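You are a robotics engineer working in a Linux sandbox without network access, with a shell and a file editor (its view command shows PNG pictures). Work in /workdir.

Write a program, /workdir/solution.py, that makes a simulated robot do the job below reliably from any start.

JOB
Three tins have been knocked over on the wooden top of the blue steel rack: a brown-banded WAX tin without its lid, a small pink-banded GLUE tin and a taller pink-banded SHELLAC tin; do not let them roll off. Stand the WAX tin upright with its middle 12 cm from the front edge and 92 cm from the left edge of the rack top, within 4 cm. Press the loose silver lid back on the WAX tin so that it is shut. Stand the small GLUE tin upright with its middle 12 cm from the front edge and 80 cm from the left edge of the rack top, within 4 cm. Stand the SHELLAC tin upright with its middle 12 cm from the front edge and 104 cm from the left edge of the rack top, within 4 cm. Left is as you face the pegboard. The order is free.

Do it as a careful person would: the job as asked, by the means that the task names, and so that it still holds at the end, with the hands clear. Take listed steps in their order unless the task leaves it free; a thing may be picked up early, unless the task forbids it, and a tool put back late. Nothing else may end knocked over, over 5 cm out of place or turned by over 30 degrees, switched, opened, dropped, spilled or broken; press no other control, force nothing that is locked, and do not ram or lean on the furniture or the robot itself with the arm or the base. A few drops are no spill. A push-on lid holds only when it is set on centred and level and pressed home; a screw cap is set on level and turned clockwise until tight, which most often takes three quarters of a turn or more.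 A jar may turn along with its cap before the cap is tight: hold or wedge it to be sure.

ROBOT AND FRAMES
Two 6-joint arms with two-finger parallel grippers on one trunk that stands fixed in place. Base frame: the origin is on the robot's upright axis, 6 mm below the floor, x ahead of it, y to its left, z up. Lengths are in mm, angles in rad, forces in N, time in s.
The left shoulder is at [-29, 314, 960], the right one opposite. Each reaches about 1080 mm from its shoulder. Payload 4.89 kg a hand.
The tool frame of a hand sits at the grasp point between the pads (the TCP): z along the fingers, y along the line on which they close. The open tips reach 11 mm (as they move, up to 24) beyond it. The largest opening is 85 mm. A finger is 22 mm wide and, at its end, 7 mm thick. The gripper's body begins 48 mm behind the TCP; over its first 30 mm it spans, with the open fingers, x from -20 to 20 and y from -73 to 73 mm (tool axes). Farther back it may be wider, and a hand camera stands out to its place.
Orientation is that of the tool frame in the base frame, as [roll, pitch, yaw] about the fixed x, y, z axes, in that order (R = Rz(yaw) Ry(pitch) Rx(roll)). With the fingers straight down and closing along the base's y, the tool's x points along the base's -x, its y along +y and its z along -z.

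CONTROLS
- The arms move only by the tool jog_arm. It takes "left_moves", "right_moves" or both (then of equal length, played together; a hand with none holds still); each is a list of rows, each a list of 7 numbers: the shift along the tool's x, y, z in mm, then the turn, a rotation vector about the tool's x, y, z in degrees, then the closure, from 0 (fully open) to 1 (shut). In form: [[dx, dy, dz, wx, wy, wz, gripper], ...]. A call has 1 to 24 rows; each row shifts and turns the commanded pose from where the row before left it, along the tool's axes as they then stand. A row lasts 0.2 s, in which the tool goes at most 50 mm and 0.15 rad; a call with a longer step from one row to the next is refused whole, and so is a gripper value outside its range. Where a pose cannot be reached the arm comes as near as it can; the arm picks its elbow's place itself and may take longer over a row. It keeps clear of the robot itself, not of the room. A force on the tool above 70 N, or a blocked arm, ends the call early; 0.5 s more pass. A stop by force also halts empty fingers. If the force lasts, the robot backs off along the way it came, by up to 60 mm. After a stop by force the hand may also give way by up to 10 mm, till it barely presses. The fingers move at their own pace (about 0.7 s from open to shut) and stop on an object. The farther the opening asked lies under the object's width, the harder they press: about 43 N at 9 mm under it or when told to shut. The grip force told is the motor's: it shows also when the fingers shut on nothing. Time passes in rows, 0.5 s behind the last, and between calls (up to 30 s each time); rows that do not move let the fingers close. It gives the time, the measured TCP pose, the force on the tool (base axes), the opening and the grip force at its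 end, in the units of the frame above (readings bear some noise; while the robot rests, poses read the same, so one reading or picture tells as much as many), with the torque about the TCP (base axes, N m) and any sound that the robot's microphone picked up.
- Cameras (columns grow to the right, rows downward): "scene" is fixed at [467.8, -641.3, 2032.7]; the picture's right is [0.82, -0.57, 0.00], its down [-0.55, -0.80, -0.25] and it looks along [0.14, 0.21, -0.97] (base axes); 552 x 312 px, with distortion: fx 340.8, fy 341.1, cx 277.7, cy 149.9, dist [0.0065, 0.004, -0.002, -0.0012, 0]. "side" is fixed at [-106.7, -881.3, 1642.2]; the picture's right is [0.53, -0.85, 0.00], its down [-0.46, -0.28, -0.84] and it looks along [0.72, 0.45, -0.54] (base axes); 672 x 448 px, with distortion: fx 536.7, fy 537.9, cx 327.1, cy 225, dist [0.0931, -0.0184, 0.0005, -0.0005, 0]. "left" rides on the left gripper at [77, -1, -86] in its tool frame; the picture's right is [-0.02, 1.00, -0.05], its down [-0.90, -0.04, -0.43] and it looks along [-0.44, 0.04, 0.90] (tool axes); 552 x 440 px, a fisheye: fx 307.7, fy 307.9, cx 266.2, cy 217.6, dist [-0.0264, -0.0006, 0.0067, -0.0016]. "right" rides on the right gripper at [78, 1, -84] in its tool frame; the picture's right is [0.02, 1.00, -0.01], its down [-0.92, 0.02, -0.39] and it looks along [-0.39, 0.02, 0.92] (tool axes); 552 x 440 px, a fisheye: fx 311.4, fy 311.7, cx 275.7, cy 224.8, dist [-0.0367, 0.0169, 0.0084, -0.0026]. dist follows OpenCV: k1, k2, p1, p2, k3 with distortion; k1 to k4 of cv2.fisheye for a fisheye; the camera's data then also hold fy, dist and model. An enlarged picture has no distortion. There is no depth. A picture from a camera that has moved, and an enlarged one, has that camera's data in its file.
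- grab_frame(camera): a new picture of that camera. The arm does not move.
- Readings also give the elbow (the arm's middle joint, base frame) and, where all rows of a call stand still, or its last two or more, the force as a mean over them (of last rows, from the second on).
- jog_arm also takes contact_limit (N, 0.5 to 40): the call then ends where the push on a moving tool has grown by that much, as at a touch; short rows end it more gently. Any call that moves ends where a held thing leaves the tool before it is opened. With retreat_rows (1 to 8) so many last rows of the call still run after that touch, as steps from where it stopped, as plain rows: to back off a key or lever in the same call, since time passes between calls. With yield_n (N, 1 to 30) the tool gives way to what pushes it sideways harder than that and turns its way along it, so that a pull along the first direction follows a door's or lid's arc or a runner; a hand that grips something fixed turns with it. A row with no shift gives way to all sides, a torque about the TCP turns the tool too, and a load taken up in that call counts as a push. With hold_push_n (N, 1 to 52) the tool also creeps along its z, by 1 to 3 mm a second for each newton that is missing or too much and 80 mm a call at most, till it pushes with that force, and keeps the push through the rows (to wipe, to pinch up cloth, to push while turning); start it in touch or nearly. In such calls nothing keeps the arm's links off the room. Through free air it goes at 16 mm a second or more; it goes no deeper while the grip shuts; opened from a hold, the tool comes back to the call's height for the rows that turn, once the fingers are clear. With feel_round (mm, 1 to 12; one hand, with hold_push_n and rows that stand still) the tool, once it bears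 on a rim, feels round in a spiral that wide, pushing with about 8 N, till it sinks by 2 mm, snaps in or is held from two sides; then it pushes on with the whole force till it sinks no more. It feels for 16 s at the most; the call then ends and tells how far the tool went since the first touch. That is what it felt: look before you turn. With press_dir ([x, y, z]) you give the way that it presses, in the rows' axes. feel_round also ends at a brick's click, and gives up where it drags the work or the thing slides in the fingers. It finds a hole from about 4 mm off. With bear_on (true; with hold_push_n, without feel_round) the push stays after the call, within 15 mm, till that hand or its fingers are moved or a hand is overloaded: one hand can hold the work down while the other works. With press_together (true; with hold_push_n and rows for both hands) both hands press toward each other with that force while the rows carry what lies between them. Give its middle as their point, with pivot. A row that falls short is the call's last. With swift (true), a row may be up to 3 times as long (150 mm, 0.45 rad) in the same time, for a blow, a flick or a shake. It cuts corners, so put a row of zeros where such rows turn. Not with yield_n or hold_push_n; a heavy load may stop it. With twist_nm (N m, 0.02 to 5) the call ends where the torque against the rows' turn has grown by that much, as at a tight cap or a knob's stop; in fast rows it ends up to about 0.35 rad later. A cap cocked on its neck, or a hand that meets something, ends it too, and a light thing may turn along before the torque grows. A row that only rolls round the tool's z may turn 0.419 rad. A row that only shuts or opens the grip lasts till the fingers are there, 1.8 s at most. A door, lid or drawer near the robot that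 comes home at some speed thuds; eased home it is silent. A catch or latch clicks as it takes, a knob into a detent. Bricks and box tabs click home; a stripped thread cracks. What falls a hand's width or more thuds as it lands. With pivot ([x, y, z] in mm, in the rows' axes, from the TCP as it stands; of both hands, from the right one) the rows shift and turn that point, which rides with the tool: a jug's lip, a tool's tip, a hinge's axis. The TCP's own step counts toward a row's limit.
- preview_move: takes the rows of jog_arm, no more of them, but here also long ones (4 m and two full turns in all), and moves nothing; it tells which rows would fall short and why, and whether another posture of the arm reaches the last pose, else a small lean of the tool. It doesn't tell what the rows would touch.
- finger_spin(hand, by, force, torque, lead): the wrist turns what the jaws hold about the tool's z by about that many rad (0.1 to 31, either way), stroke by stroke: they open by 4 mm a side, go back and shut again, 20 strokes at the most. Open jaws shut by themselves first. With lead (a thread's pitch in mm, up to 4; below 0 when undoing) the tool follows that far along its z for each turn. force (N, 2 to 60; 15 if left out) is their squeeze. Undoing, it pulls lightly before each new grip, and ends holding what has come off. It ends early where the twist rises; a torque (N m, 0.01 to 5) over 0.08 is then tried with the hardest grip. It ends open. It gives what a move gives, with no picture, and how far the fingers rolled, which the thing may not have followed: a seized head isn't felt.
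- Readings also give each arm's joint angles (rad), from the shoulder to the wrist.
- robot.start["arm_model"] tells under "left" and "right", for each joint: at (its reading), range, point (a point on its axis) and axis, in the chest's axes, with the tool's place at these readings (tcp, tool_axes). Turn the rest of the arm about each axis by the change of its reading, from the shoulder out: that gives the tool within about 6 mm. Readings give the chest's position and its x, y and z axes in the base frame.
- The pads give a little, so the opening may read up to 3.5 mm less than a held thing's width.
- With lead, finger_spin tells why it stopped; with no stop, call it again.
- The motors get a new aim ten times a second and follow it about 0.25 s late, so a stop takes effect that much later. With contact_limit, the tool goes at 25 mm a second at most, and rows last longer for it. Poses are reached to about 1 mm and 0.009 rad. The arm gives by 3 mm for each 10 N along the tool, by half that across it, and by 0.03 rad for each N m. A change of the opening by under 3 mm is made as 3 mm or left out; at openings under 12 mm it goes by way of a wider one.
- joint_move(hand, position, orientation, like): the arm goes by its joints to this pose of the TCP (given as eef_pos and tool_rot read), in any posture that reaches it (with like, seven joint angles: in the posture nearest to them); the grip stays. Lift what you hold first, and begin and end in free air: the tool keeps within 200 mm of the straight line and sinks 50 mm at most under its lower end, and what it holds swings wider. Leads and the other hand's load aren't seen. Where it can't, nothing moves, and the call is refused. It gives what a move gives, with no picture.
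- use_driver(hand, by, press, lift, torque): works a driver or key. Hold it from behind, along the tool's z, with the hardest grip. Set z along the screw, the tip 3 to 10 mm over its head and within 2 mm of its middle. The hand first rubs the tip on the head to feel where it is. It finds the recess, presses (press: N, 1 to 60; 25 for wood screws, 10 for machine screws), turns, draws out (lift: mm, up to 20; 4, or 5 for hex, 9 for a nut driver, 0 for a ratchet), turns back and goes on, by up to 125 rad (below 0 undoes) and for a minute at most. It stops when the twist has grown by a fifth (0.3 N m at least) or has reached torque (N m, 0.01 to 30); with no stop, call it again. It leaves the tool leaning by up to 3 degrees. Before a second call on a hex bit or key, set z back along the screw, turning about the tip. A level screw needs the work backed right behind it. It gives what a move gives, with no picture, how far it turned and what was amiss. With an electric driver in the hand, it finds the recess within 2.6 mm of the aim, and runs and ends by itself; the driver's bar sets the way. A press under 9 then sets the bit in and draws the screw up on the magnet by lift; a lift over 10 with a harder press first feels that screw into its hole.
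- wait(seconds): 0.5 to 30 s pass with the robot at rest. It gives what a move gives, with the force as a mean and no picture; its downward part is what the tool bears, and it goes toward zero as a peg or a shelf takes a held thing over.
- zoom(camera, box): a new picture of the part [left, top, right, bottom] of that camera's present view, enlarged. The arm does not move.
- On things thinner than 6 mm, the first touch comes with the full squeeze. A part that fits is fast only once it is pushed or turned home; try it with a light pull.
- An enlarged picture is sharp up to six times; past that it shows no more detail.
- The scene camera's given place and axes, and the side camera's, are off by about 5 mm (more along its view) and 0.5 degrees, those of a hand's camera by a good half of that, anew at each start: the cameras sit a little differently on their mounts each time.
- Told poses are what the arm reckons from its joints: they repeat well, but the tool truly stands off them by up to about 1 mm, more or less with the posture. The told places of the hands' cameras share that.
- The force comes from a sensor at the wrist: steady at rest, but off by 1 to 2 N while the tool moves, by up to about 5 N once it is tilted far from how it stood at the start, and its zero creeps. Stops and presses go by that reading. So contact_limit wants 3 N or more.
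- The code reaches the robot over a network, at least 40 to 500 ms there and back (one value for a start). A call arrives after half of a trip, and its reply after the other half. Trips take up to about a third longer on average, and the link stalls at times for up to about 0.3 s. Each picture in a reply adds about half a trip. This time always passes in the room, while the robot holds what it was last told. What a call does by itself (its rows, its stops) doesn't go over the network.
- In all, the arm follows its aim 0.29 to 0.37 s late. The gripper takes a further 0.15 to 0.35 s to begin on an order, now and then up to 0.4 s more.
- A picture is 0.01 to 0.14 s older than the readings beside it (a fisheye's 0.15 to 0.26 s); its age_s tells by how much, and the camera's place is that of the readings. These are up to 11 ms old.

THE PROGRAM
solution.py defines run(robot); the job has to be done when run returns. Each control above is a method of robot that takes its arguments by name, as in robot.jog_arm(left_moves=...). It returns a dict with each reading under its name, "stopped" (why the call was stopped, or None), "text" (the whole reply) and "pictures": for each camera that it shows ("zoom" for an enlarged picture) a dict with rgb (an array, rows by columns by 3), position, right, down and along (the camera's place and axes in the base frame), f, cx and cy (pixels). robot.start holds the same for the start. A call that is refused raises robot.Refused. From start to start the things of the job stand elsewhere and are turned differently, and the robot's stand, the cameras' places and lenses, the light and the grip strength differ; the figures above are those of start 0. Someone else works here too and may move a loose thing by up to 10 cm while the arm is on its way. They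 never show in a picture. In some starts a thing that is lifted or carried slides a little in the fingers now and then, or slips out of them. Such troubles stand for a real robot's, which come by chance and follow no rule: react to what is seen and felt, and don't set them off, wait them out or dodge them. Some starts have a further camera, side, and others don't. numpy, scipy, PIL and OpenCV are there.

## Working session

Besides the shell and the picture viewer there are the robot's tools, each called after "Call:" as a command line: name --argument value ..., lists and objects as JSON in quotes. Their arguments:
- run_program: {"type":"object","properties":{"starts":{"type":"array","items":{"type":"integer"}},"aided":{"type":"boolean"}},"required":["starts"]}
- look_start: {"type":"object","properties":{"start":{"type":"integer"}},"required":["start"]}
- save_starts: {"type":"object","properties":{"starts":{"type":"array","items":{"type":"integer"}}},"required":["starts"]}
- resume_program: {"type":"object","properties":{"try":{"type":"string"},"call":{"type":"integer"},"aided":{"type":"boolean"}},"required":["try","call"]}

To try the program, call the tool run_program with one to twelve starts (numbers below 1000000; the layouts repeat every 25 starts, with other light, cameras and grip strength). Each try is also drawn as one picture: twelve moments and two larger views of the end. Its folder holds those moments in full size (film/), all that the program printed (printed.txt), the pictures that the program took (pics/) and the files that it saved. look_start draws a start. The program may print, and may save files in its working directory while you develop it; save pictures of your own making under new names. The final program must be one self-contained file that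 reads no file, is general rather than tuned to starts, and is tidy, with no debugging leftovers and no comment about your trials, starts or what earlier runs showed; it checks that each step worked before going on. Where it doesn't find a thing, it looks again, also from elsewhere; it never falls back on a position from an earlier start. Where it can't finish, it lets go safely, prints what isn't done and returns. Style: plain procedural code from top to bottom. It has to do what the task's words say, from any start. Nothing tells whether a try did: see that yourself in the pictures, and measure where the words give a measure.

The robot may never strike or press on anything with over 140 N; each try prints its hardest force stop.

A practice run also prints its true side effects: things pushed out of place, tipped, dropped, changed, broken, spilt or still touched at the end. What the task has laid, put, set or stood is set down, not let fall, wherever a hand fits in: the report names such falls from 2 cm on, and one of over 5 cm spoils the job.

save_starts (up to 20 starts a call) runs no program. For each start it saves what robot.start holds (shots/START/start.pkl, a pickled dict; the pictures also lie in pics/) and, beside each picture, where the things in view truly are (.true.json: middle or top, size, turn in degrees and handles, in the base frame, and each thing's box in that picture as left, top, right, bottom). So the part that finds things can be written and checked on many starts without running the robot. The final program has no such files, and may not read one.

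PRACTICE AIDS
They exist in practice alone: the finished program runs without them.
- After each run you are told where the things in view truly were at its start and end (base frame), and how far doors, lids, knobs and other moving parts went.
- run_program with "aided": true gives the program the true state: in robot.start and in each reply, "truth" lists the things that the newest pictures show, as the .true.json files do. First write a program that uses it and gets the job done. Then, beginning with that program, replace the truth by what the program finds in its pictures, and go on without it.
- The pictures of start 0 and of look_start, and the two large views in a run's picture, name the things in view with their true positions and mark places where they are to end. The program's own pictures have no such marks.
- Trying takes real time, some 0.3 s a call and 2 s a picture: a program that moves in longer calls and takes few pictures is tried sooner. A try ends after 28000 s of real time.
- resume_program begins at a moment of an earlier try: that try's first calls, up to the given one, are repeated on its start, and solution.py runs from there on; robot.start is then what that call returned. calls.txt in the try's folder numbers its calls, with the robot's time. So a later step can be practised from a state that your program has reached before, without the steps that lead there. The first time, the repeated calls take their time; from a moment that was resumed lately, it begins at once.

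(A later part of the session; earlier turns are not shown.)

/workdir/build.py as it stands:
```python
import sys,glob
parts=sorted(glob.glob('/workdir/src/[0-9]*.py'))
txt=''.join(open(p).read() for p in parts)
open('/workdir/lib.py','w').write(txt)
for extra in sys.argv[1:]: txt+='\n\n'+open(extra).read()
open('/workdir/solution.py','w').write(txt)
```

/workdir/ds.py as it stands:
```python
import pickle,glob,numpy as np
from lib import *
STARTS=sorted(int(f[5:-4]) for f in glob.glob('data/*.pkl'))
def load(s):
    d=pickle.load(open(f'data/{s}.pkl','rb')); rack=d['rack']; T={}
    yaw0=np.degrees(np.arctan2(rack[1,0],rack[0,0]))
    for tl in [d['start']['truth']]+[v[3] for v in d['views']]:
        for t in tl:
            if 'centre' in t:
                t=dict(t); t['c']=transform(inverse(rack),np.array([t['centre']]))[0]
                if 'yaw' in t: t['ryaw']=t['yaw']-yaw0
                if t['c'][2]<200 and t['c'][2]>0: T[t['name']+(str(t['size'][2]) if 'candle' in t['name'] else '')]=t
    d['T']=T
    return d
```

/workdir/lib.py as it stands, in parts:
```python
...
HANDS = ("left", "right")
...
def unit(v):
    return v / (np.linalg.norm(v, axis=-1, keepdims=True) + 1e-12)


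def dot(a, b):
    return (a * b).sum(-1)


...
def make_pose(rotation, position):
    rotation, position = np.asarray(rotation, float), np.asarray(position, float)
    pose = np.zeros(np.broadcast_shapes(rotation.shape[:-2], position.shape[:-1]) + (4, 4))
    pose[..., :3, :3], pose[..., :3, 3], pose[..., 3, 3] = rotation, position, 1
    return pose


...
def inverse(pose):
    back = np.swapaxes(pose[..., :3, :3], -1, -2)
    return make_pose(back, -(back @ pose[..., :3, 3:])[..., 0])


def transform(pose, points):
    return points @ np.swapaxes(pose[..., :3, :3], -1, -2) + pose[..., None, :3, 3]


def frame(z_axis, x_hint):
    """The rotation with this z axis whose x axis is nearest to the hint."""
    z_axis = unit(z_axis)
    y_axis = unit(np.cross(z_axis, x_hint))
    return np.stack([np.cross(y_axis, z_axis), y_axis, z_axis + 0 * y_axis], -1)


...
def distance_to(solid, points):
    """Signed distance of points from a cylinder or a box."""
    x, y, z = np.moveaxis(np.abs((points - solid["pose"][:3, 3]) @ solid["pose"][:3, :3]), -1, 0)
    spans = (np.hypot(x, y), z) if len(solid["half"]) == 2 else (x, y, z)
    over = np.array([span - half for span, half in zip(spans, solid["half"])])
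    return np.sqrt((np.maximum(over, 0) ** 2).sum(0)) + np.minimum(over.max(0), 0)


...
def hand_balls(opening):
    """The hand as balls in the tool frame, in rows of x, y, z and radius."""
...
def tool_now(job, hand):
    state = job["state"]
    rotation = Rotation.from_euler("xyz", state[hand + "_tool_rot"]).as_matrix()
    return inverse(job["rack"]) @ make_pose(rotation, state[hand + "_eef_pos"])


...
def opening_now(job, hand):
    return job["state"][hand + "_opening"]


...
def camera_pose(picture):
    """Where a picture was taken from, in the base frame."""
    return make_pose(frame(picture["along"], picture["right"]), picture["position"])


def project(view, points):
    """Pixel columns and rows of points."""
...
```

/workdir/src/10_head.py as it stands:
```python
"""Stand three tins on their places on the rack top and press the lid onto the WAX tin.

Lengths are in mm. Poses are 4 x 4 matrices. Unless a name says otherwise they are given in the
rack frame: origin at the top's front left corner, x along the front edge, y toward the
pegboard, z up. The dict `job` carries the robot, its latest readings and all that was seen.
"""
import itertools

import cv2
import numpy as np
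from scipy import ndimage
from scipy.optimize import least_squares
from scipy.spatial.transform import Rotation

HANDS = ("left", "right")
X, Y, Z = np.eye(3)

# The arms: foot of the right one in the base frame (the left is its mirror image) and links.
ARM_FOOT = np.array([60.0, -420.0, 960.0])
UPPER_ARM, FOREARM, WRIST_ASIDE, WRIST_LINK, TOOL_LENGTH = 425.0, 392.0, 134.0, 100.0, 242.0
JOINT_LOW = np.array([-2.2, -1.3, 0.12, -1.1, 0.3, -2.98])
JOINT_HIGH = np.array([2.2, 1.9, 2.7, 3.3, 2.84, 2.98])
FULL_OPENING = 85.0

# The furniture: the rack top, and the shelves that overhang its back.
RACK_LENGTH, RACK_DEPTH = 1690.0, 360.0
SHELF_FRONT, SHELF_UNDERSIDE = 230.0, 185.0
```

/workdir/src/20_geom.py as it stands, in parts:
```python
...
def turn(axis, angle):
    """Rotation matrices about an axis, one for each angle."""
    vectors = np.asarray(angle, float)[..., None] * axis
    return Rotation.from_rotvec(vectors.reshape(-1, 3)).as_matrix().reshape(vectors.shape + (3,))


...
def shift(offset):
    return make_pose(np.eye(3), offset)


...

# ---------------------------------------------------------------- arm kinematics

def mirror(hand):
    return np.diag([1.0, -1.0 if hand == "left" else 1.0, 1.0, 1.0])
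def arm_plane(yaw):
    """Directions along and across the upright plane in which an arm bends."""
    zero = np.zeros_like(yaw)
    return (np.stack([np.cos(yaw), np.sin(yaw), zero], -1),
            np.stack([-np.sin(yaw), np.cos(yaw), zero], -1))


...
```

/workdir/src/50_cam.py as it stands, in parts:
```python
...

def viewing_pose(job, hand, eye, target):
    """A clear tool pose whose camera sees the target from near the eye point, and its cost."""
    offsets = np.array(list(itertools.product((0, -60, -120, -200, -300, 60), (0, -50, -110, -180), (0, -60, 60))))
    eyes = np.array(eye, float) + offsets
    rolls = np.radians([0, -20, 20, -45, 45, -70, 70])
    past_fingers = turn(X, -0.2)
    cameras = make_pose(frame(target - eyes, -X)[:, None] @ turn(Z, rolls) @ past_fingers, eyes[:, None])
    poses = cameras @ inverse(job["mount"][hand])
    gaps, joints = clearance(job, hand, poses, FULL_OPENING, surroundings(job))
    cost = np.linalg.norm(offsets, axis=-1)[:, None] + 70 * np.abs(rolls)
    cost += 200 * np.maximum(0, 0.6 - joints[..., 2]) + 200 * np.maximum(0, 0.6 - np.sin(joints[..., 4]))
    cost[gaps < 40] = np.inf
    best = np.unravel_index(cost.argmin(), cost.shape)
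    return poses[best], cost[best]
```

View /tmp/a.png

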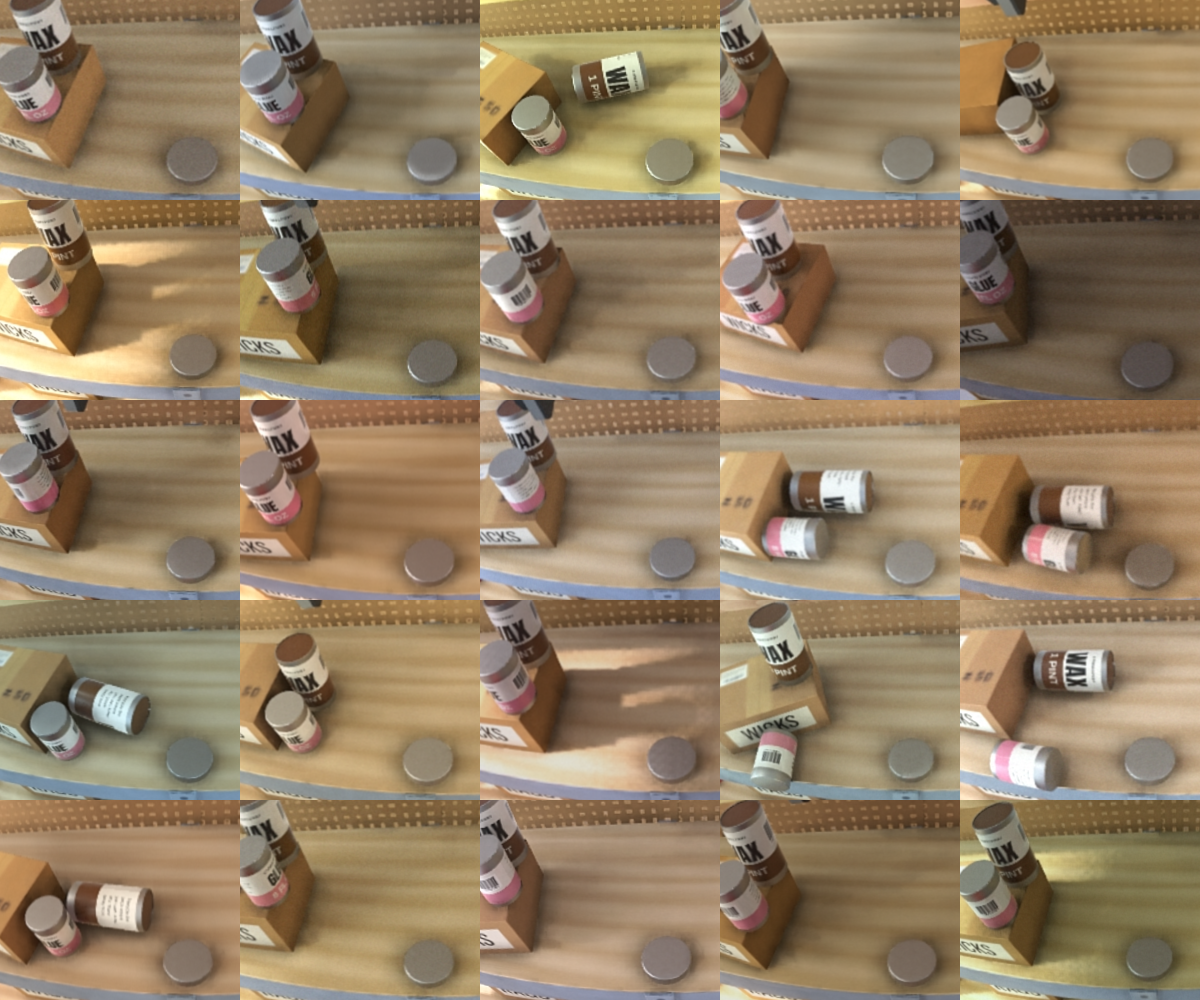

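```bash
cd /workdir; cat >> ds.py <<'E'
DIM={'wax':(33.5,120.5,120.5),'glue':(30.5,85,73),'shellac':(33.5,125.5,108),'lid':(34,19,19)}
def true_pose(d,name):
    """centre pose of the whole thing, z toward its top"""
    T=d['T']; t=T['wax tin lid' if name=='lid' else name+' tin']; r,H,Hb=DIM[name]
    if t['tilt']<10: ax=Z
    else:
        a=np.radians(t['ryaw']); c=[np.array([np.cos(a+k*np.pi/2),np.sin(a+k*np.pi/2),0]) for k in range(4)]
        hint=T[name+' tin lid']['c']-t['c'] if name!='wax' and name+' tin lid' in T else (X if name!='shellac' else -X)
        ax=max(c,key=lambda v:v@hint)
    return make_pose(frame(ax,np.array([.3,.5,.1])),t['c']+ax*(H-Hb)/2)
E
python3 - <<'E'
from ds import *
import collections
from PIL import Image, ImageDraw
acc=collections.defaultdict(list)
rng=np.random.default_rng(0)
for s in STARTS:
    d=load(s); T=d['T']
    for i,(h,p,tool,_) in enumerate(d['views']):
        p['pose']=inverse(d['rack'])@camera_pose(p); eye=p['pose'][:3,3]
        lg=np.log(cv2.GaussianBlur(p['rgb'].astype('f'),(0,0),1.0)+10)
        tone=np.stack([lg.mean(-1),lg[...,0]-lg[...,1],lg[...,1]-lg[...,2]],-1)
        def samp(P):
            q=project(p,P); q=q[(q[:,0]>20)&(q[:,0]<530)&(q[:,1]>20)&(q[:,1]<250)].round().astype(int); return tone[q[:,1],q[:,0]]
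        W=samp(rng.uniform([20,15,0],[1670,230,0],(1500,3))); w=np.median(W,0); acc['woodabs'].append(w[None])
        def add(k,P):
            v=samp(P)
            if len(v)>10: acc[k].append(v[:60]-w)
        add('wood',np.vstack([rng.uniform([20,15,0],[330,230,0],(50,3)),rng.uniform([920,15,0],[1040,230,0],(50,3))]))
        if eye[1]<-100: add('beam',rng.uniform([eye[0]-200,0,-35],[eye[0]+200,0,-20],(50,3)))
        for n,(r,H,Hb) in DIM.items():
            if (n=='shellac' and i<4) or (n!='shellac' and i not in(1,2,3)): continue
            P=true_pose(d,n)
            def ring(k,a,b):
                t=rng.uniform(0,7,300); N=np.stack([np.cos(t),np.sin(t),0*t],1); Q=transform(P,N*r+np.outer(rng.uniform(a,b,300)-H/2,Z)); add(k,Q[dot(N@P[:3,:3].T,unit(eye-Q))>0.5])
            if n!='lid' and not(n=='wax' and i!=3):
                ring('brown' if n=='wax' else 'pink',.17*Hb,.33*Hb); ring('label',.52*Hb,.85*Hb)
            t=rng.uniform(-15,15,(50,3)); t[:,2]=H/2; Q=transform(P,t)
            if P[:3,2]@unit(eye-Q[0])>.4: add('waxtop' if n=='wax' else 'lid' if n=='lid' else 'metal',Q)
        for k,t in T.items():
            if 'candle' in k and i>3: add('candle',t['c']+rng.uniform([-15,-15,10],[15,15,40],(50,3)))
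        t=T['wicks box']
        if i in(1,2): add('carton',t['c']+rng.uniform([-70,-50,44],[0,10,45],(50,3)))
for k,v in acc.items():
    a=np.vstack(v); m=np.median(a,0); print(k,len(v),m.round(2),'p10',np.percentile(a,10,0).round(2),'p90',np.percentile(a,90,0).round(2))
cols=dict(wood=(200,170,100),beam=(0,0,255),pink=(255,0,200),brown=(110,40,0),waxtop=(200,60,0),label=(0,200,200),metal=(90,90,90),lid=(0,0,0),candle=(230,230,0),carton=(0,160,0))
im=Image.new('RGB',(1300,650),'white'); D=ImageDraw.Draw(im)
for j,(k,c) in enumerate(cols.items()):
    D.text((5,12*j),k,fill=c)
    for v in acc[k]:
        for x in v[:6]:
            for px,py in ((250+x[1]*450,300-x[2]*300+100),(1000+x[0]*200,400-x[2]*300)): D.ellipse([px-1.5,py-1.5,px+1.5,py+1.5],fill=c)
im.save('/tmp/a.png')
E
```

```text
woodabs 150 [5.01 0.13 0.25] p10 [4.84 0.07 0.18] p90 [5.17 0.18 0.34]
wood 140 [ 0.07 -0.01 -0.01] p10 [-0.05 -0.04 -0.05] p90 [0.28 0.01 0.03]
beam 102 [ 0.02 -0.2  -0.34] p10 [-0.13 -0.24 -0.42] p90 [ 0.14 -0.13 -0.27]
pink 80 [ 0.02  0.26 -0.3 ] p10 [-0.37  0.1  -0.36] p90 [ 0.3   0.38 -0.19]
label 113 [ 0.16 -0.1  -0.2 ] p10 [-0.38 -0.14 -0.27] p90 [ 0.48 -0.03 -0.14]
metal 105 [-0.14 -0.08 -0.18] p10 [-0.27 -0.11 -0.24] p90 [ 0.02 -0.04 -0.13]
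lid 75 [-0.19 -0.08 -0.18] p10 [-0.27 -0.11 -0.22] p90 [-0.09 -0.05 -0.13]
carton 44 [-0.    0.08  0.12] p10 [-0.08  0.02  0.08] p90 [0.13 0.12 0.2 ]
brown 25 [-0.77  0.16  0.04] p10 [-1.11 -0.01 -0.14] p90 [-0.32  0.25  0.21]
candle 85 [-0.33  0.12  1.04] p10 [-0.57  0.07  0.79] p90 [-0.15  0.16  1.94]
waxtop 16 [-0.62  0.2   0.08] p10 [-0.65  0.15  0.  ] p90 [-0.56  0.21  0.14]
```

View /tmp/a.png

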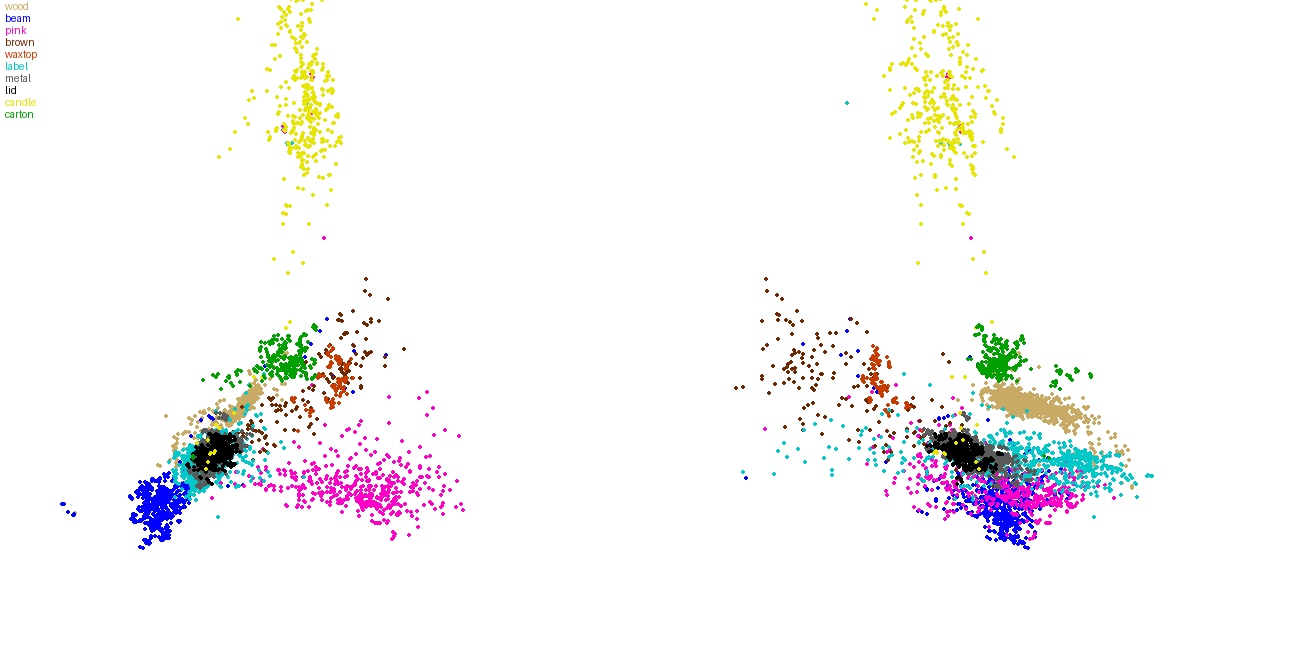

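```bash
cd /workdir; python3 - <<'E'
from ds import *
# average rectified picture of the pads' camera-side face, to learn their outline
acc=[]; S=8
for s in STARTS:
    d=load(s)
    for h in HANDS:
        ims=[]
        for hh,p,tool,_ in d['views']:
            if hh!=h: continue
            p['pose']=inverse(tool)@inverse(d['rack'])@camera_pose(p)
            a,b=np.meshgrid(np.r_[np.arange(-66,-34,1/S),np.arange(34,66,1/S)],np.arange(-40,24,1/S))
            ims.append(cv2.remap(p['rgb'],project(p,np.stack([0*a+11,a,b],-1)).astype('f'),None,2))
        acc.append(ims[1].astype('f'))
ims=[np.mean(acc,0)]+acc[:2]
out=[]
for im in ims:
    im=(255*(im[:,:,::-1]/255)**.6).astype('uint8').copy()
    for y in (-49.5,-42.5): cv2.line(im,(int((y+66)*S),0),(int((y+66)*S),999),(0,0,255))
    for y in (49.5,42.5): cv2.line(im,(int((y-34+32)*S),0),(int((y-34+32)*S),999),(0,0,255))
    for z in (-27,11): cv2.line(im,(0,(z+40)*S),(999,(z+40)*S),(0,0,255))
    out.append(im)
cv2.imwrite('/tmp/a.png',np.hstack(out))
E
```

```text
(no output)
```

View /tmp/a.png

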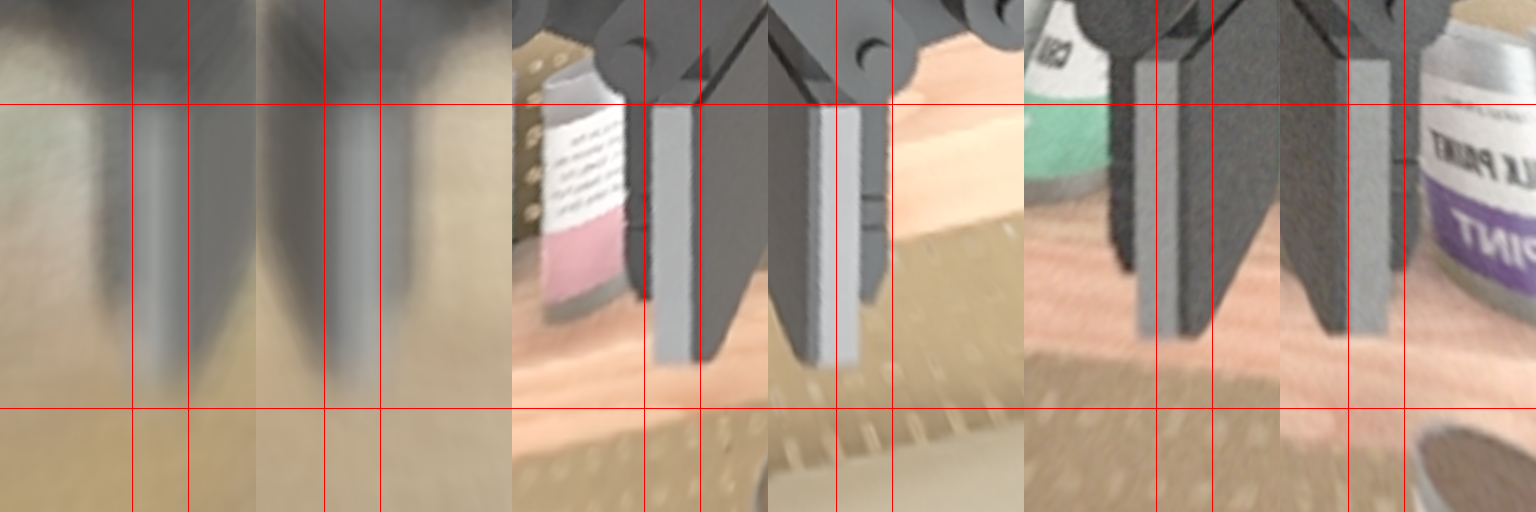

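```bash
cd /workdir; cat >> src/10_head.py <<'E'
RACK_HEIGHT_ABOUT = 815.0

# The things: radius, whole height, height below the lid, band and what shows on top.
TINS = {"wax": (33.5, 120.5, 120.5, "brown", "brown"),
        "glue": (30.7, 85.0, 73.0, "pink", "metal"),
        "shellac": (33.7, 125.5, 108.0, "pink", "metal")}
LID_RADIUS, LID_HEIGHT = 34.0, 19.0
GOALS = {"glue": (800.0, 120.0), "wax": (920.0, 120.0), "shellac": (1040.0, 120.0)}

# Mean and spread of lightness, red over green and green over blue, as logs relative to the wood.
MATERIALS = {"wood": ((0.05, 0.0, 0.0), (0.4, 0.037, 0.052)),
             "metal": ((-0.2, -0.09, -0.2), (0.25, 0.05, 0.065)),
             "paper": ((0.25, -0.09, -0.19), (0.25, 0.05, 0.06)),
             "pink": ((0.0, 0.26, -0.29), (0.35, 0.11, 0.09)),
             "brown": ((-0.75, 0.14, -0.04), (0.26, 0.065, 0.11)),
             "carton": ((-0.1, 0.09, 0.13), (0.35, 0.05, 0.06)),
             "yellow": ((-0.3, 0.1, 0.8), (0.4, 0.1, 0.18)),
             "blue": ((0.0, -0.23, -0.38), (0.35, 0.06, 0.08))}
E
cat >> src/20_geom.py <<'E'
E
python3 - <<'E'
s=open('/workdir/src/20_geom.py').read()
s=s.replace('''

# ---------------------------------------------------------------- arm kinematics''','''

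def grid(*axes):
    return np.stack(np.meshgrid(*axes, indexing="ij"), -1).reshape(-1, len(axes)).astype(float)


def climb(score, start, spread, rounds=8, count=120):
    """Improve parameters by sampling ever more closely round the best ones."""
    random = np.random.default_rng(0)
    best, spread = np.array(start, float), np.array(spread, float)
    for _ in range(rounds):
        tries = best + spread * random.normal(size=(count, len(best)))
        elite = tries[np.argsort(-score(tries))[:count // 10]]
        best, spread = elite.mean(0), 0.4 * spread + 0.6 * elite.std(0)
    return best, score(best[None])[0]


# ---------------------------------------------------------------- arm kinematics''')
open('/workdir/src/20_geom.py','w').write(s)
s=open('/workdir/src/50_cam.py').read()
s=s.replace('np.array(list(itertools.product((0, -60, -120, -200, -300, 60), (0, -50, -110, -180), (0, -60, 60))))','grid((0, -60, -120, -200, -300, 60, 130), (0, -50, -110, -180), (0, -60, 60))')
s=s.replace('''

def viewing_pose''','''

def sample(image, pixels):
    """Values of an image at any array of pixels; zero outside it."""
    flat = pixels.reshape(-1, 2).astype(np.float32)
    rows = np.resize(flat, (len(flat) // 512 + 1, 512, 2))
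    values = cv2.remap(image, rows, None, cv2.INTER_LINEAR).reshape(-1, *image.shape[2:])
    return values[:len(flat)].reshape(pixels.shape[:-1] + image.shape[2:])


def tones(rgb, blur):
    """Lightness, red over green and green over blue, as logs."""
    red, green, blue = cv2.split(np.log(cv2.GaussianBlur(np.float32(rgb), (0, 0), blur) + 10))
    light = (red + green + blue) / 3
    return cv2.merge([light, red - green + 0.07 * light, green - blue + 0.14 * light])


def find_mount(job, hand, picture):
    """The camera's pose on the open hand, corrected by where it sees the pads' light flanks."""
    told = inverse(job["rack"] @ tool_now(job, hand)) @ camera_pose(picture)
    view, light = dict(picture, pose=told), tones(picture["rgb"], 1.5)[..., 0].copy()
    middle = opening_now(job, hand) / 2 + 3.4
    pairs = [((middle + 1.6 * side, z), (middle + 3.8 * side, z))
             for side in (-1, 1) for z in np.linspace(-22, -6, 5)]
    pairs += [((middle + y, -25.2), (middle + y, -28.0)) for y in (-1.5, -0.5, 0.5, 1.5)]
    pairs += [((middle, z), (middle - 4.5, z)) for z in (0, 4)]
    points = np.array([[(11, side * y, z) for y, z in pair] for pair in pairs for side in (-1, 1)])

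    def contrast(offsets):
        seen = sample(light, project(view, points - offsets[:, None, None]))
        return np.clip(seen[..., 0] - seen[..., 1], -0.8, 0.8).mean(-1) - seen[..., 0].std(-1)

    offsets = grid(*[np.arange(-7.0, 7.5)] * 3)
    start = offsets[(contrast(offsets) - 0.001 * dot(offsets, offsets)).argmax()]
    offset, score = climb(contrast, start, [0.7] * 3)
    return shift(offset) @ told if score > 0.12 else told


def hand_mask(job, hand, view):
    """1 where a hand camera looks past its own hand."""
    free = np.ones(view["rgb"].shape[:2], np.float32)
    balls = hand_balls(opening_now(job, hand))
    balls = balls[balls[:, 2] > -90]
    directions = unit(grid(*[(-1, -0.3, 0.3, 1)] * 3))
    for centre, radius in zip(balls[:, :3], balls[:, 3]):
        pixels = project(dict(view, pose=job["mount"][hand]), centre + (radius + 2.5) * directions)
        cv2.fillConvexPoly(free, cv2.convexHull(np.int32(pixels)), 0)
    lit = np.float32(cv2.blur(view["rgb"].max(-1), (9, 9)) > 6)
    return free * cv2.erode(lit, np.ones((15, 15)), borderType=cv2.BORDER_CONSTANT, borderValue=0)


def make_view(job, picture, hand=None):
    """A picture with its tones and its pose in the rack frame."""
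    view = dict(picture, tone=tones(picture["rgb"], 0.9))
    if hand:
        view.update(pose=tool_now(job, hand) @ job["mount"][hand], free=hand_mask(job, hand, view))
    else:
        view.update(pose=inverse(job["rack"]) @ camera_pose(picture),
                    free=np.ones(picture["rgb"].shape[:2], np.float32))
    return view


def take_view(job, hand):
    return make_view(job, job["robot"].grab_frame(camera=hand)["pictures"][hand], hand)


def in_sight(view, points, solids):
    """Which points show in a view, hidden neither by the hand nor by one of the solids."""
    seen = sample(view["free"], project(view, points)) > 0.99
    way = view["pose"][:3, 3] - points
    steps = np.minimum(np.arange(8, 330, 8), np.linalg.norm(way, axis=-1, keepdims=True))
    rays = points[:, None] + steps[..., None] * unit(way)[:, None]
    for solid in solids:
        seen &= distance_to(solid, rays).min(-1) > 1
    return seen


def label_materials(view, solids):
    """Add to a view how likely each pixel shows each material."""
    top = grid(np.arange(20, RACK_LENGTH, 15), np.arange(15, 290, 15), [2])
    top = top[sample(view["free"], project(view, top)) > 0.99]
    top = top[np.argsort(np.linalg.norm(top - view["pose"][:3, 3], axis=-1))[:1200]]
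    bare = in_sight(view, top, solids)
    wood = np.median(sample(view["tone"], project(view, top[bare] if bare.sum() > 30 else top)), 0)
    tone = np.clip(view["tone"] - wood, [-1.2, -0.3, -0.5], [0.7, 0.45, 0.85]).astype(np.float32)
    chance = {name: np.exp(-0.5 * (((tone - np.float32(mean)) / np.float32(spread)) ** 2).sum(-1))
              for name, (mean, spread) in MATERIALS.items()}
    total = sum(chance.values()) + 0.003
    view["is"] = {name: view["free"] * value / total for name, value in chance.items()}


def viewing_pose''')
open('/workdir/src/50_cam.py','w').write(s)
E
cat > src/60_fit.py <<'E'


# ---------------------------------------------------------------- fitting shapes to edges

def line_points(start, end, count):
    """Points along a line, each with the line's direction."""
    start, end = np.array(start, float), np.array(end, float)
    return np.hstack([np.linspace(start, end, count + 2)[1:-1], np.tile(unit(end - start), (count, 1))])


def cylinder_outline(solid, eye):
    """The edges of a cylinder that show from an eye point, all in the cylinder's own frame."""
    radius, half = solid["half"]
    facing = np.arctan2(eye[1], eye[0])
    limit = np.arccos(min(1.0, radius / np.hypot(eye[0], eye[1])))
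    parts = []
    for side in (-1, 1) if limit > 0.5 else ():
        out = radius * arm_plane(facing + side * limit)[0]
        parts.append(line_points(out - half * Z, out + half * Z, int(half / 3)))
    angles = np.linspace(-np.pi, np.pi, 48, endpoint=False)
    out, along = arm_plane(facing + angles)
    for z in (-half, half, *solid.get("rings", ())):
        whole = abs(z) == half and eye[2] / z > 1
        ring = np.hstack([radius * out + z * Z, along])
        parts.append(ring if whole else ring[np.abs(angles) < limit - 0.2])
    return np.vstack(parts)


def box_outline(solid, eye):
    half, parts = solid["half"], []
    for a, b in itertools.combinations(grid(*[(-1, 1)] * 3), 2):
        if (a != b).sum() == 1 and ((a == b) & (a * eye > half)).any():
            parts.append(line_points(a * half, b * half, int(half[a != b][0] / 5)))
    return np.vstack(parts)


def rack_outline(solid, eye):
    corners = [(0, RACK_DEPTH - 60, 0), (0, 0, 0), (RACK_LENGTH, 0, 0), (RACK_LENGTH, 200, 0)]
    edges = np.vstack([line_points(a, b, n) for a, b, n in zip(corners, corners[1:], (30, 120, 12))])
    return edges[np.abs(edges[:, 0] - eye[0]) < 520]


def find_edges(view, points, directions, reach):
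    """For model edge points: the nearest clear edge in the picture, its normal and its weight."""
    pixels = project(view, points)
    along = unit(project(view, points + directions) - pixels)
    across = along[:, ::-1] * [-1, 1]
    scale = view["f"] / np.linalg.norm(points.mean(0) - view["pose"][:3, 3])
    reach = max(2.5, reach * scale)
    offsets = np.arange(-int(2 * reach) - 3, int(2 * reach) + 4) / 2
    spots = pixels[:, None] + offsets[:, None] * across[:, None]
    profile = np.mean([sample(view["tone"], spots + k * along[:, None]) for k in (-2, 0, 2)], 0)
    strength = np.linalg.norm((profile[:, 4:] - profile[:, :-4]) * [1, 2, 2], axis=-1)
    before, here, after = strength[:, :-2], strength[:, 1:-1], strength[:, 2:]
    offsets = offsets[3:-3]
    peaks = (here >= before) & (here > after)
    rating = peaks * np.minimum(here, 0.25) * np.exp(-0.7 * (offsets / reach) ** 2)
    pick = np.arange(len(points)), rating.argmax(1)
    nudge = (after - before)[pick] / (4 * np.maximum((2 * here - before - after)[pick], 1e-6))
    found = pixels + (offsets[pick[1]] + np.clip(nudge, -0.25, 0.25))[:, None] * across
    weight = peaks[pick] * np.clip((here[pick] - 0.025) / 0.05, 0, 1) * sample(view["free"], found)
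    return found, across, weight


def fit_edges(views, solid, outline, slack, others, reaches=(9, 6, 4, 3)):
    """Shift, turn and scale a solid until its edges lie on those in the views.

    slack tells how far it may go: three shifts (mm), three turns (rad) and a share of each size.
    The result's "match" is the share of its visible outline that lies on an edge.
    """
    slack, first, change = np.array(slack, float), solid, np.zeros(len(slack))
    sizes = [0, 0, 1] if len(solid["half"]) == 2 else [0, 1, 2]

    def shaped(values):
        values = values * slack
        rotation = turn(values[3:6], 1.0) @ first["pose"][:3, :3]
        half = first["half"] * (1 + values[6:])
        rise = (half[-1] - first["half"][-1]) * abs(rotation[2, 2])
        return dict(first, half=half, pose=make_pose(rotation, first["pose"][:3, 3] + values[:3] + rise * Z))

    def misses(values, matches):
        now = shaped(values)
        return np.concatenate([
            dot(project(view, transform(now["pose"], local * now["half"][sizes])) - found, across) / blur
            for view, local, blur, found, across, _ in matches])

    for reach in reaches:
        matches = []
        for view in views:
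            eye = transform(inverse(solid["pose"]), view["pose"][None, :3, 3])[0]
            edge = outline(solid, eye)
            edge = edge[in_sight(view, transform(solid["pose"], edge[:, :3]), others)]
            if len(edge) > 8:
                points = transform(solid["pose"], edge[:, :3])
                blur = 1 + 0.3 * view["f"] / np.linalg.norm(points.mean(0) - view["pose"][:3, 3])
                edges = find_edges(view, points, edge[:, 3:] @ solid["pose"][:3, :3].T, reach)
                matches.append((view, edge[:, :3] / solid["half"][sizes], blur, *edges))
        if not matches:
            return dict(first, match=0.0)
        weight = np.concatenate([match[-1] for match in matches])
        change = least_squares(lambda v: np.concatenate([weight * misses(v, matches), np.repeat(v / 2, 24)]),
                               change, loss="cauchy", f_scale=max(1.0, reach / 4), max_nfev=12).x
        solid = shaped(change)
    return dict(solid, match=np.mean(weight * (np.abs(misses(change, matches)) < 1.5)))


# ---------------------------------------------------------------- finding the rack

def front_edge_evidence(views, spots, inward):
    """How much each spot looks like the top's front edge: warm wood behind it, none before it."""
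    votes, seen = 0, 0
    for view in views:
        probes = [spots + depth * inward for depth in (14, 50, 110)] + [spots - 10 * inward - 10 * Z]
        pixels = project(view, np.array(probes))
        warmth = sample(view["tone"][..., 1] + view["tone"][..., 2], pixels)
        free = sample(view["free"], pixels).min(0)
        step = warmth[:3].min(0) - warmth[3] - 0.5 * np.abs(warmth[0] - warmth[1])
        votes, seen = votes + free * (np.clip(step, 0, 0.3) - 0.1), seen + free
    return votes / np.sqrt(np.maximum(seen, 1))


def find_rack(views):
    """The rack frame, roughly, from views given in the base frame; None if they don't show it."""
    def evidence(lines, stations):
        inward, leftward = arm_plane(lines[:, 0, None])
        spots = lines[:, 1, None, None] * inward - stations[:, None] * leftward + RACK_HEIGHT_ABOUT * Z
        return front_edge_evidence(views, spots, inward)

    def score(lines):
        return evidence(lines, np.arange(-900.0, 1500.0, 50.0)).clip(-0.03).sum(-1)

    lines = grid(np.radians(np.arange(-80, 80, 1.5)), np.arange(300, 900, 10))
    line, strength = climb(score, lines[score(lines).argmax()], [0.01, 5])
    if strength < 1.5:
        return None
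    stations = np.arange(-2200.0, 2200.0, 10.0)
    along = np.convolve(evidence(line[None], stations)[0], np.ones(int(RACK_LENGTH / 10)), "valid")
    inward, leftward = arm_plane(line[0])
    corner = line[1] * inward - stations[along.argmax()] * leftward + RACK_HEIGHT_ABOUT * Z
    return make_pose(frame(Z, -leftward), corner)


def refine_rack(job, views):
    """Fit the rack frame to the top's edges and carry the views over; tell how well it matched."""
    top = {"pose": np.eye(4), "half": np.ones(3)}
    top = fit_edges(views, top, rack_outline, [30, 20, 15, 0, 0, 0.03, 0, 0, 0], [], (25, 16, 10, 6, 4))
    job["rack"] = job["rack"] @ top["pose"]
    for view in views:
        view["pose"] = inverse(top["pose"]) @ view["pose"]
    return top["match"]
E
python3 build.py; cat >> ds.py <<'E'
def state_of(h,Tb,st):
    st=dict(st); st[h+'_eef_pos']=Tb[:3,3]; st[h+'_tool_rot']=Rotation.from_matrix(Tb[:3,:3]).as_euler('xyz'); return st
def setup(d,cal=True):
    st=d['start']; job=dict(state=st,rack=np.eye(4),opening={h:85. for h in HANDS},things={})
    job['told']={h:inverse(tool_now(job,h))@camera_pose(st['pictures'][h]) for h in HANDS}
    job['mount']={h:find_mount(job,h,st['pictures'][h]) for h in HANDS} if cal else job['told']
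    return job
def survey_views(job,d):
    vs=[]
    for h,p,tool,_ in d['views']:
        job['state']=state_of(h,d['rack']@tool,d['start']); vs.append(make_view(job,p,h))
    return vs
E
cat > t_rack.py <<'E'
from ds import *
import time
offs=[];errs=[];rep=[]
for s in STARTS:
    d=load(s); t0=time.time(); job=setup(d); st=d['start']
    offs+=[(job['mount'][h]-job['told'][h])[:3,3] for h in HANDS]
    vs=[make_view(job,st['pictures'][c],c if c in HANDS else None) for c in ('left','right','scene')]
    job['rack']=find_rack(vs)
    def err():
        E=inverse(d['rack']@shift([845,180,0]))@job['rack']@shift([845,180,0]); return np.r_[E[:3,3],np.degrees(E[1,0])].round(1)
    e0=err(); vs=survey_views(job,d); m=refine_rack(job,vs); errs.append(err())
    for h,p,tool,_ in d['views']:
        job['state']=state_of(h,d['rack']@tool,st); rep.append((find_mount(job,h,p)-job['mount'][h])[:3,3])
    print(s,e0,err(),round(m,2),offs[-2].round(1),offs[-1].round(1),np.abs(rep[-6:]).max().round(1),round(time.time()-t0,1))
print(np.mean(offs,0),np.std(offs,0),np.mean(errs,0),np.std(errs,0),np.std(rep,0))
E
python3 t_rack.py
```

```text
0 [ 7.8 14.9 -6.   0.2] [ 4.9  6.9 -4.7 -0.1] 0.95 [ 1.8  1.6 -2.4] [-2.1  2.   6.6] 0.4 0.6
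1 [-179.5    6.3    7.     1. ] [-192.     2.8   -3.2    0.4] 0.84 [-1.5  0.8  4.5] [-1.5  1.  -0.8] 0.4 0.5
2 [-173.1    2.8    6.     0.3] [-170.2    0.7    3.3    0.4] 0.78 [-4.2 -0.2  0.9] [-4.7 -0.7  7.5] 1.3 0.5
3 [395.   -6.7  -4.   -0.5] [ 3.712e+02 -8.600e+00 -2.000e-01 -1.200e+00] 0.43 [-1.6 -0.8  3.4] [-2.1 -2.5  1.9] 0.8 0.5
4 [57.4 -0.2 10.   0.1] [ 2.4  5.6 -3.5  0.7] 0.91 [ 1.2 -2.9 -0.4] [-2.5  0.2  2. ] 0.5 0.5
5 [-174.1    5.4    9.     0.8] [-167.     3.5    3.3    0.6] 0.89 [-2.9 -0.8  4.3] [-0.9  2.2 -2.9] 0.6 0.5
6 [49.7  7.8  0.   0.7] [24.   3.9  1.2 -0.1] 0.82 [ 0.6 -4.  -1.1] [-3.8  2.   5. ] 0.4 0.5
7 [18.1  1.  -2.  -0.4] [ 0.5  4.9 -6.8 -0.4] 0.9 [-1.   0.7  0.5] [2.2 1.7 0.5] 0.4 0.5
8 [20.8 10.5  7.   0.2] [ 2.6  6.3 -7.3  0.2] 0.97 [-1.6 -0.2 -1. ] [-1.2 -2.3  5.1] 0.7 0.5
9 [99.2  5.9 -5.   0.2] [ 1.039e+02  6.300e+00 -1.060e+01  1.000e-01] 0.87 [-2.1  0.6  6.2] [-8.1 -2.3  8.1] 0.7 0.5
10 [-163.9    1.5   -2.    -0.6] [-1.65e+02  6.80e+00 -1.70e+00 -1.00e-01] 0.87 [-5.5 -3.9  1.5] [-1.8  0.5  1.4] 0.6 0.5
11 [19.9 12.3  2.   0.2] [ 5.1  4.6 -0.7  0. ] 0.9 [-0.5 -1.2 -3.4] [-3.5 -0.1 -0.5] 0.4 0.6
12 [-141.1    6.     6.     0.4] [-159.6    7.2   -5.5   -0. ] 0.83 [-0.7  2.2  0.8] [ 0.3  1.3 -4.4] 0.2 0.5
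13 [-164.3    0.7    3.    -0.9] [-162.4    7.2   -9.9   -0.4] 0.9 [-1.5 -0.1 -0.2] [-3.9 -0.5  2.5] 0.3 0.5
14 [-1.632e+02 -4.400e+00 -5.000e+00 -1.000e-01] [-163.8    4.    -3.9   -0. ] 0.9 [-3.4  0.7 -0.4] [-8.2 -2.   6.1] 0.3 0.6
15 [-169.5   11.4    1.     0.3] [-173.5    3.6    0.5    0.2] 0.85 [-1.1  0.3 -4.5] [-2.7  1.5  3.6] 0.6 0.6
16 [-144.6    8.5   -9.    -0.5] [-161.5    6.2   -5.7   -0.5] 0.9 [-1.7 -2.3  4.9] [-1.3 -2.4  0.9] 0.6 0.5
17 [38.   4.  -8.   0.7] [ 6.7  4.8 -1.8  0.3] 0.98 [-4.4  0.2  4.5] [-1.5  0.1 -0.1] 0.6 0.5
18 [-172.4    8.4    2.    -0.3] [-1.719e+02  3.000e+00  0.000e+00 -1.000e-01] 0.88 [-4.7 -0.2  4.8] [-0.9  0.2  4.6] 0.6 0.5
19 [-7.9  9.6 -5.  -1. ] [ 1.3  5.9 -9.  -0.4] 0.91 [-1.1  1.4  2.6] [-1.5 -0.9 -0.6] 0.7 0.5
21 [-146.6    7.1   -3.    -0.2] [-164.7    2.9    3.5   -0.2] 0.86 [-1.1  2.9 -1. ] [-4.1 -2.1 -1.7] 0.4 0.5
22 [-16.9  -2.2   1.   -0.1] [ 4.3  4.3 -0.6 -0.1] 0.93 [-0.4 -0.8  3.3] [-2.5 -2.9  0.7] 0.5 0.5
23 [22.7 -0.9  3.   0.6] [2.3 3.9 0.6 0.6] 0.94 [ 0.3 -1.1 -5.2] [-1.5 -3.  -0.6] 0.5 0.5
24 [-182.3   -3.7   -6.    -0.4] [-177.    -0.5    9.9   -0.2] 0.84 [-1.5 -0.3  0.5] [-2.3  0.8  1.7] 0.3 0.5
45 [ 4.319e+02  1.410e+01 -1.000e+00  3.000e-01] [ 4.522e+02  3.900e+00 -2.200e+00 -1.000e-01] 0.79 [-3.  -2.2  6.7] [ 0.6 -0.1 -0.8] 0.7 0.5
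[-2.01794296 -0.36279117  1.51601457] [2.07277105 1.66561158 3.21375066] [-4.1888e+01  4.0040e+00 -2.2000e+00 -1.6000e-02] [161.70653993   3.18879037   4.64060341   0.40067942] [0.14739405 0.17124763 0.31487798]
```

```bash
cd /workdir; python3 - <<'E'
s=open('src/50_cam.py').read()
s=s.replace("/ 2 + 3.4","/ 2 + 4.1").replace("[(11, side * y, z)","[(12, side * y, z - 0.4)")
open('src/50_cam.py','w').write(s)
E
python3 build.py; python3 - <<'E'
from ds import *
rows=[]
for s in (14,0,45):
    d=load(s); job=setup(d); job['rack']=d['rack']; vs=survey_views(job,d)
    ims=[]
    for i,(u0,u1) in ((0,(-60,200)),(1,(-60,200)),(2,(760,900)),(3,(760,900))):
        a,b=np.meshgrid(np.arange(u0,u1,.6),np.r_[np.arange(385,335,-.5),np.arange(40,-50,-.5)])
        im=cv2.remap(vs[i]['rgb'],project(vs[i],np.stack([a,b,0*a],-1)).astype('f'),None,2)[:,:,::-1].copy()
        for y in (50,180): im[y,::6]=(0,0,255)
        if u0<0: im[::6,100]=(0,0,255)
        ims.append(im)
    rows.append(np.hstack(ims))
cv2.imwrite('/tmp/a.png',np.vstack(rows))
E
```

```text
(no output)
```

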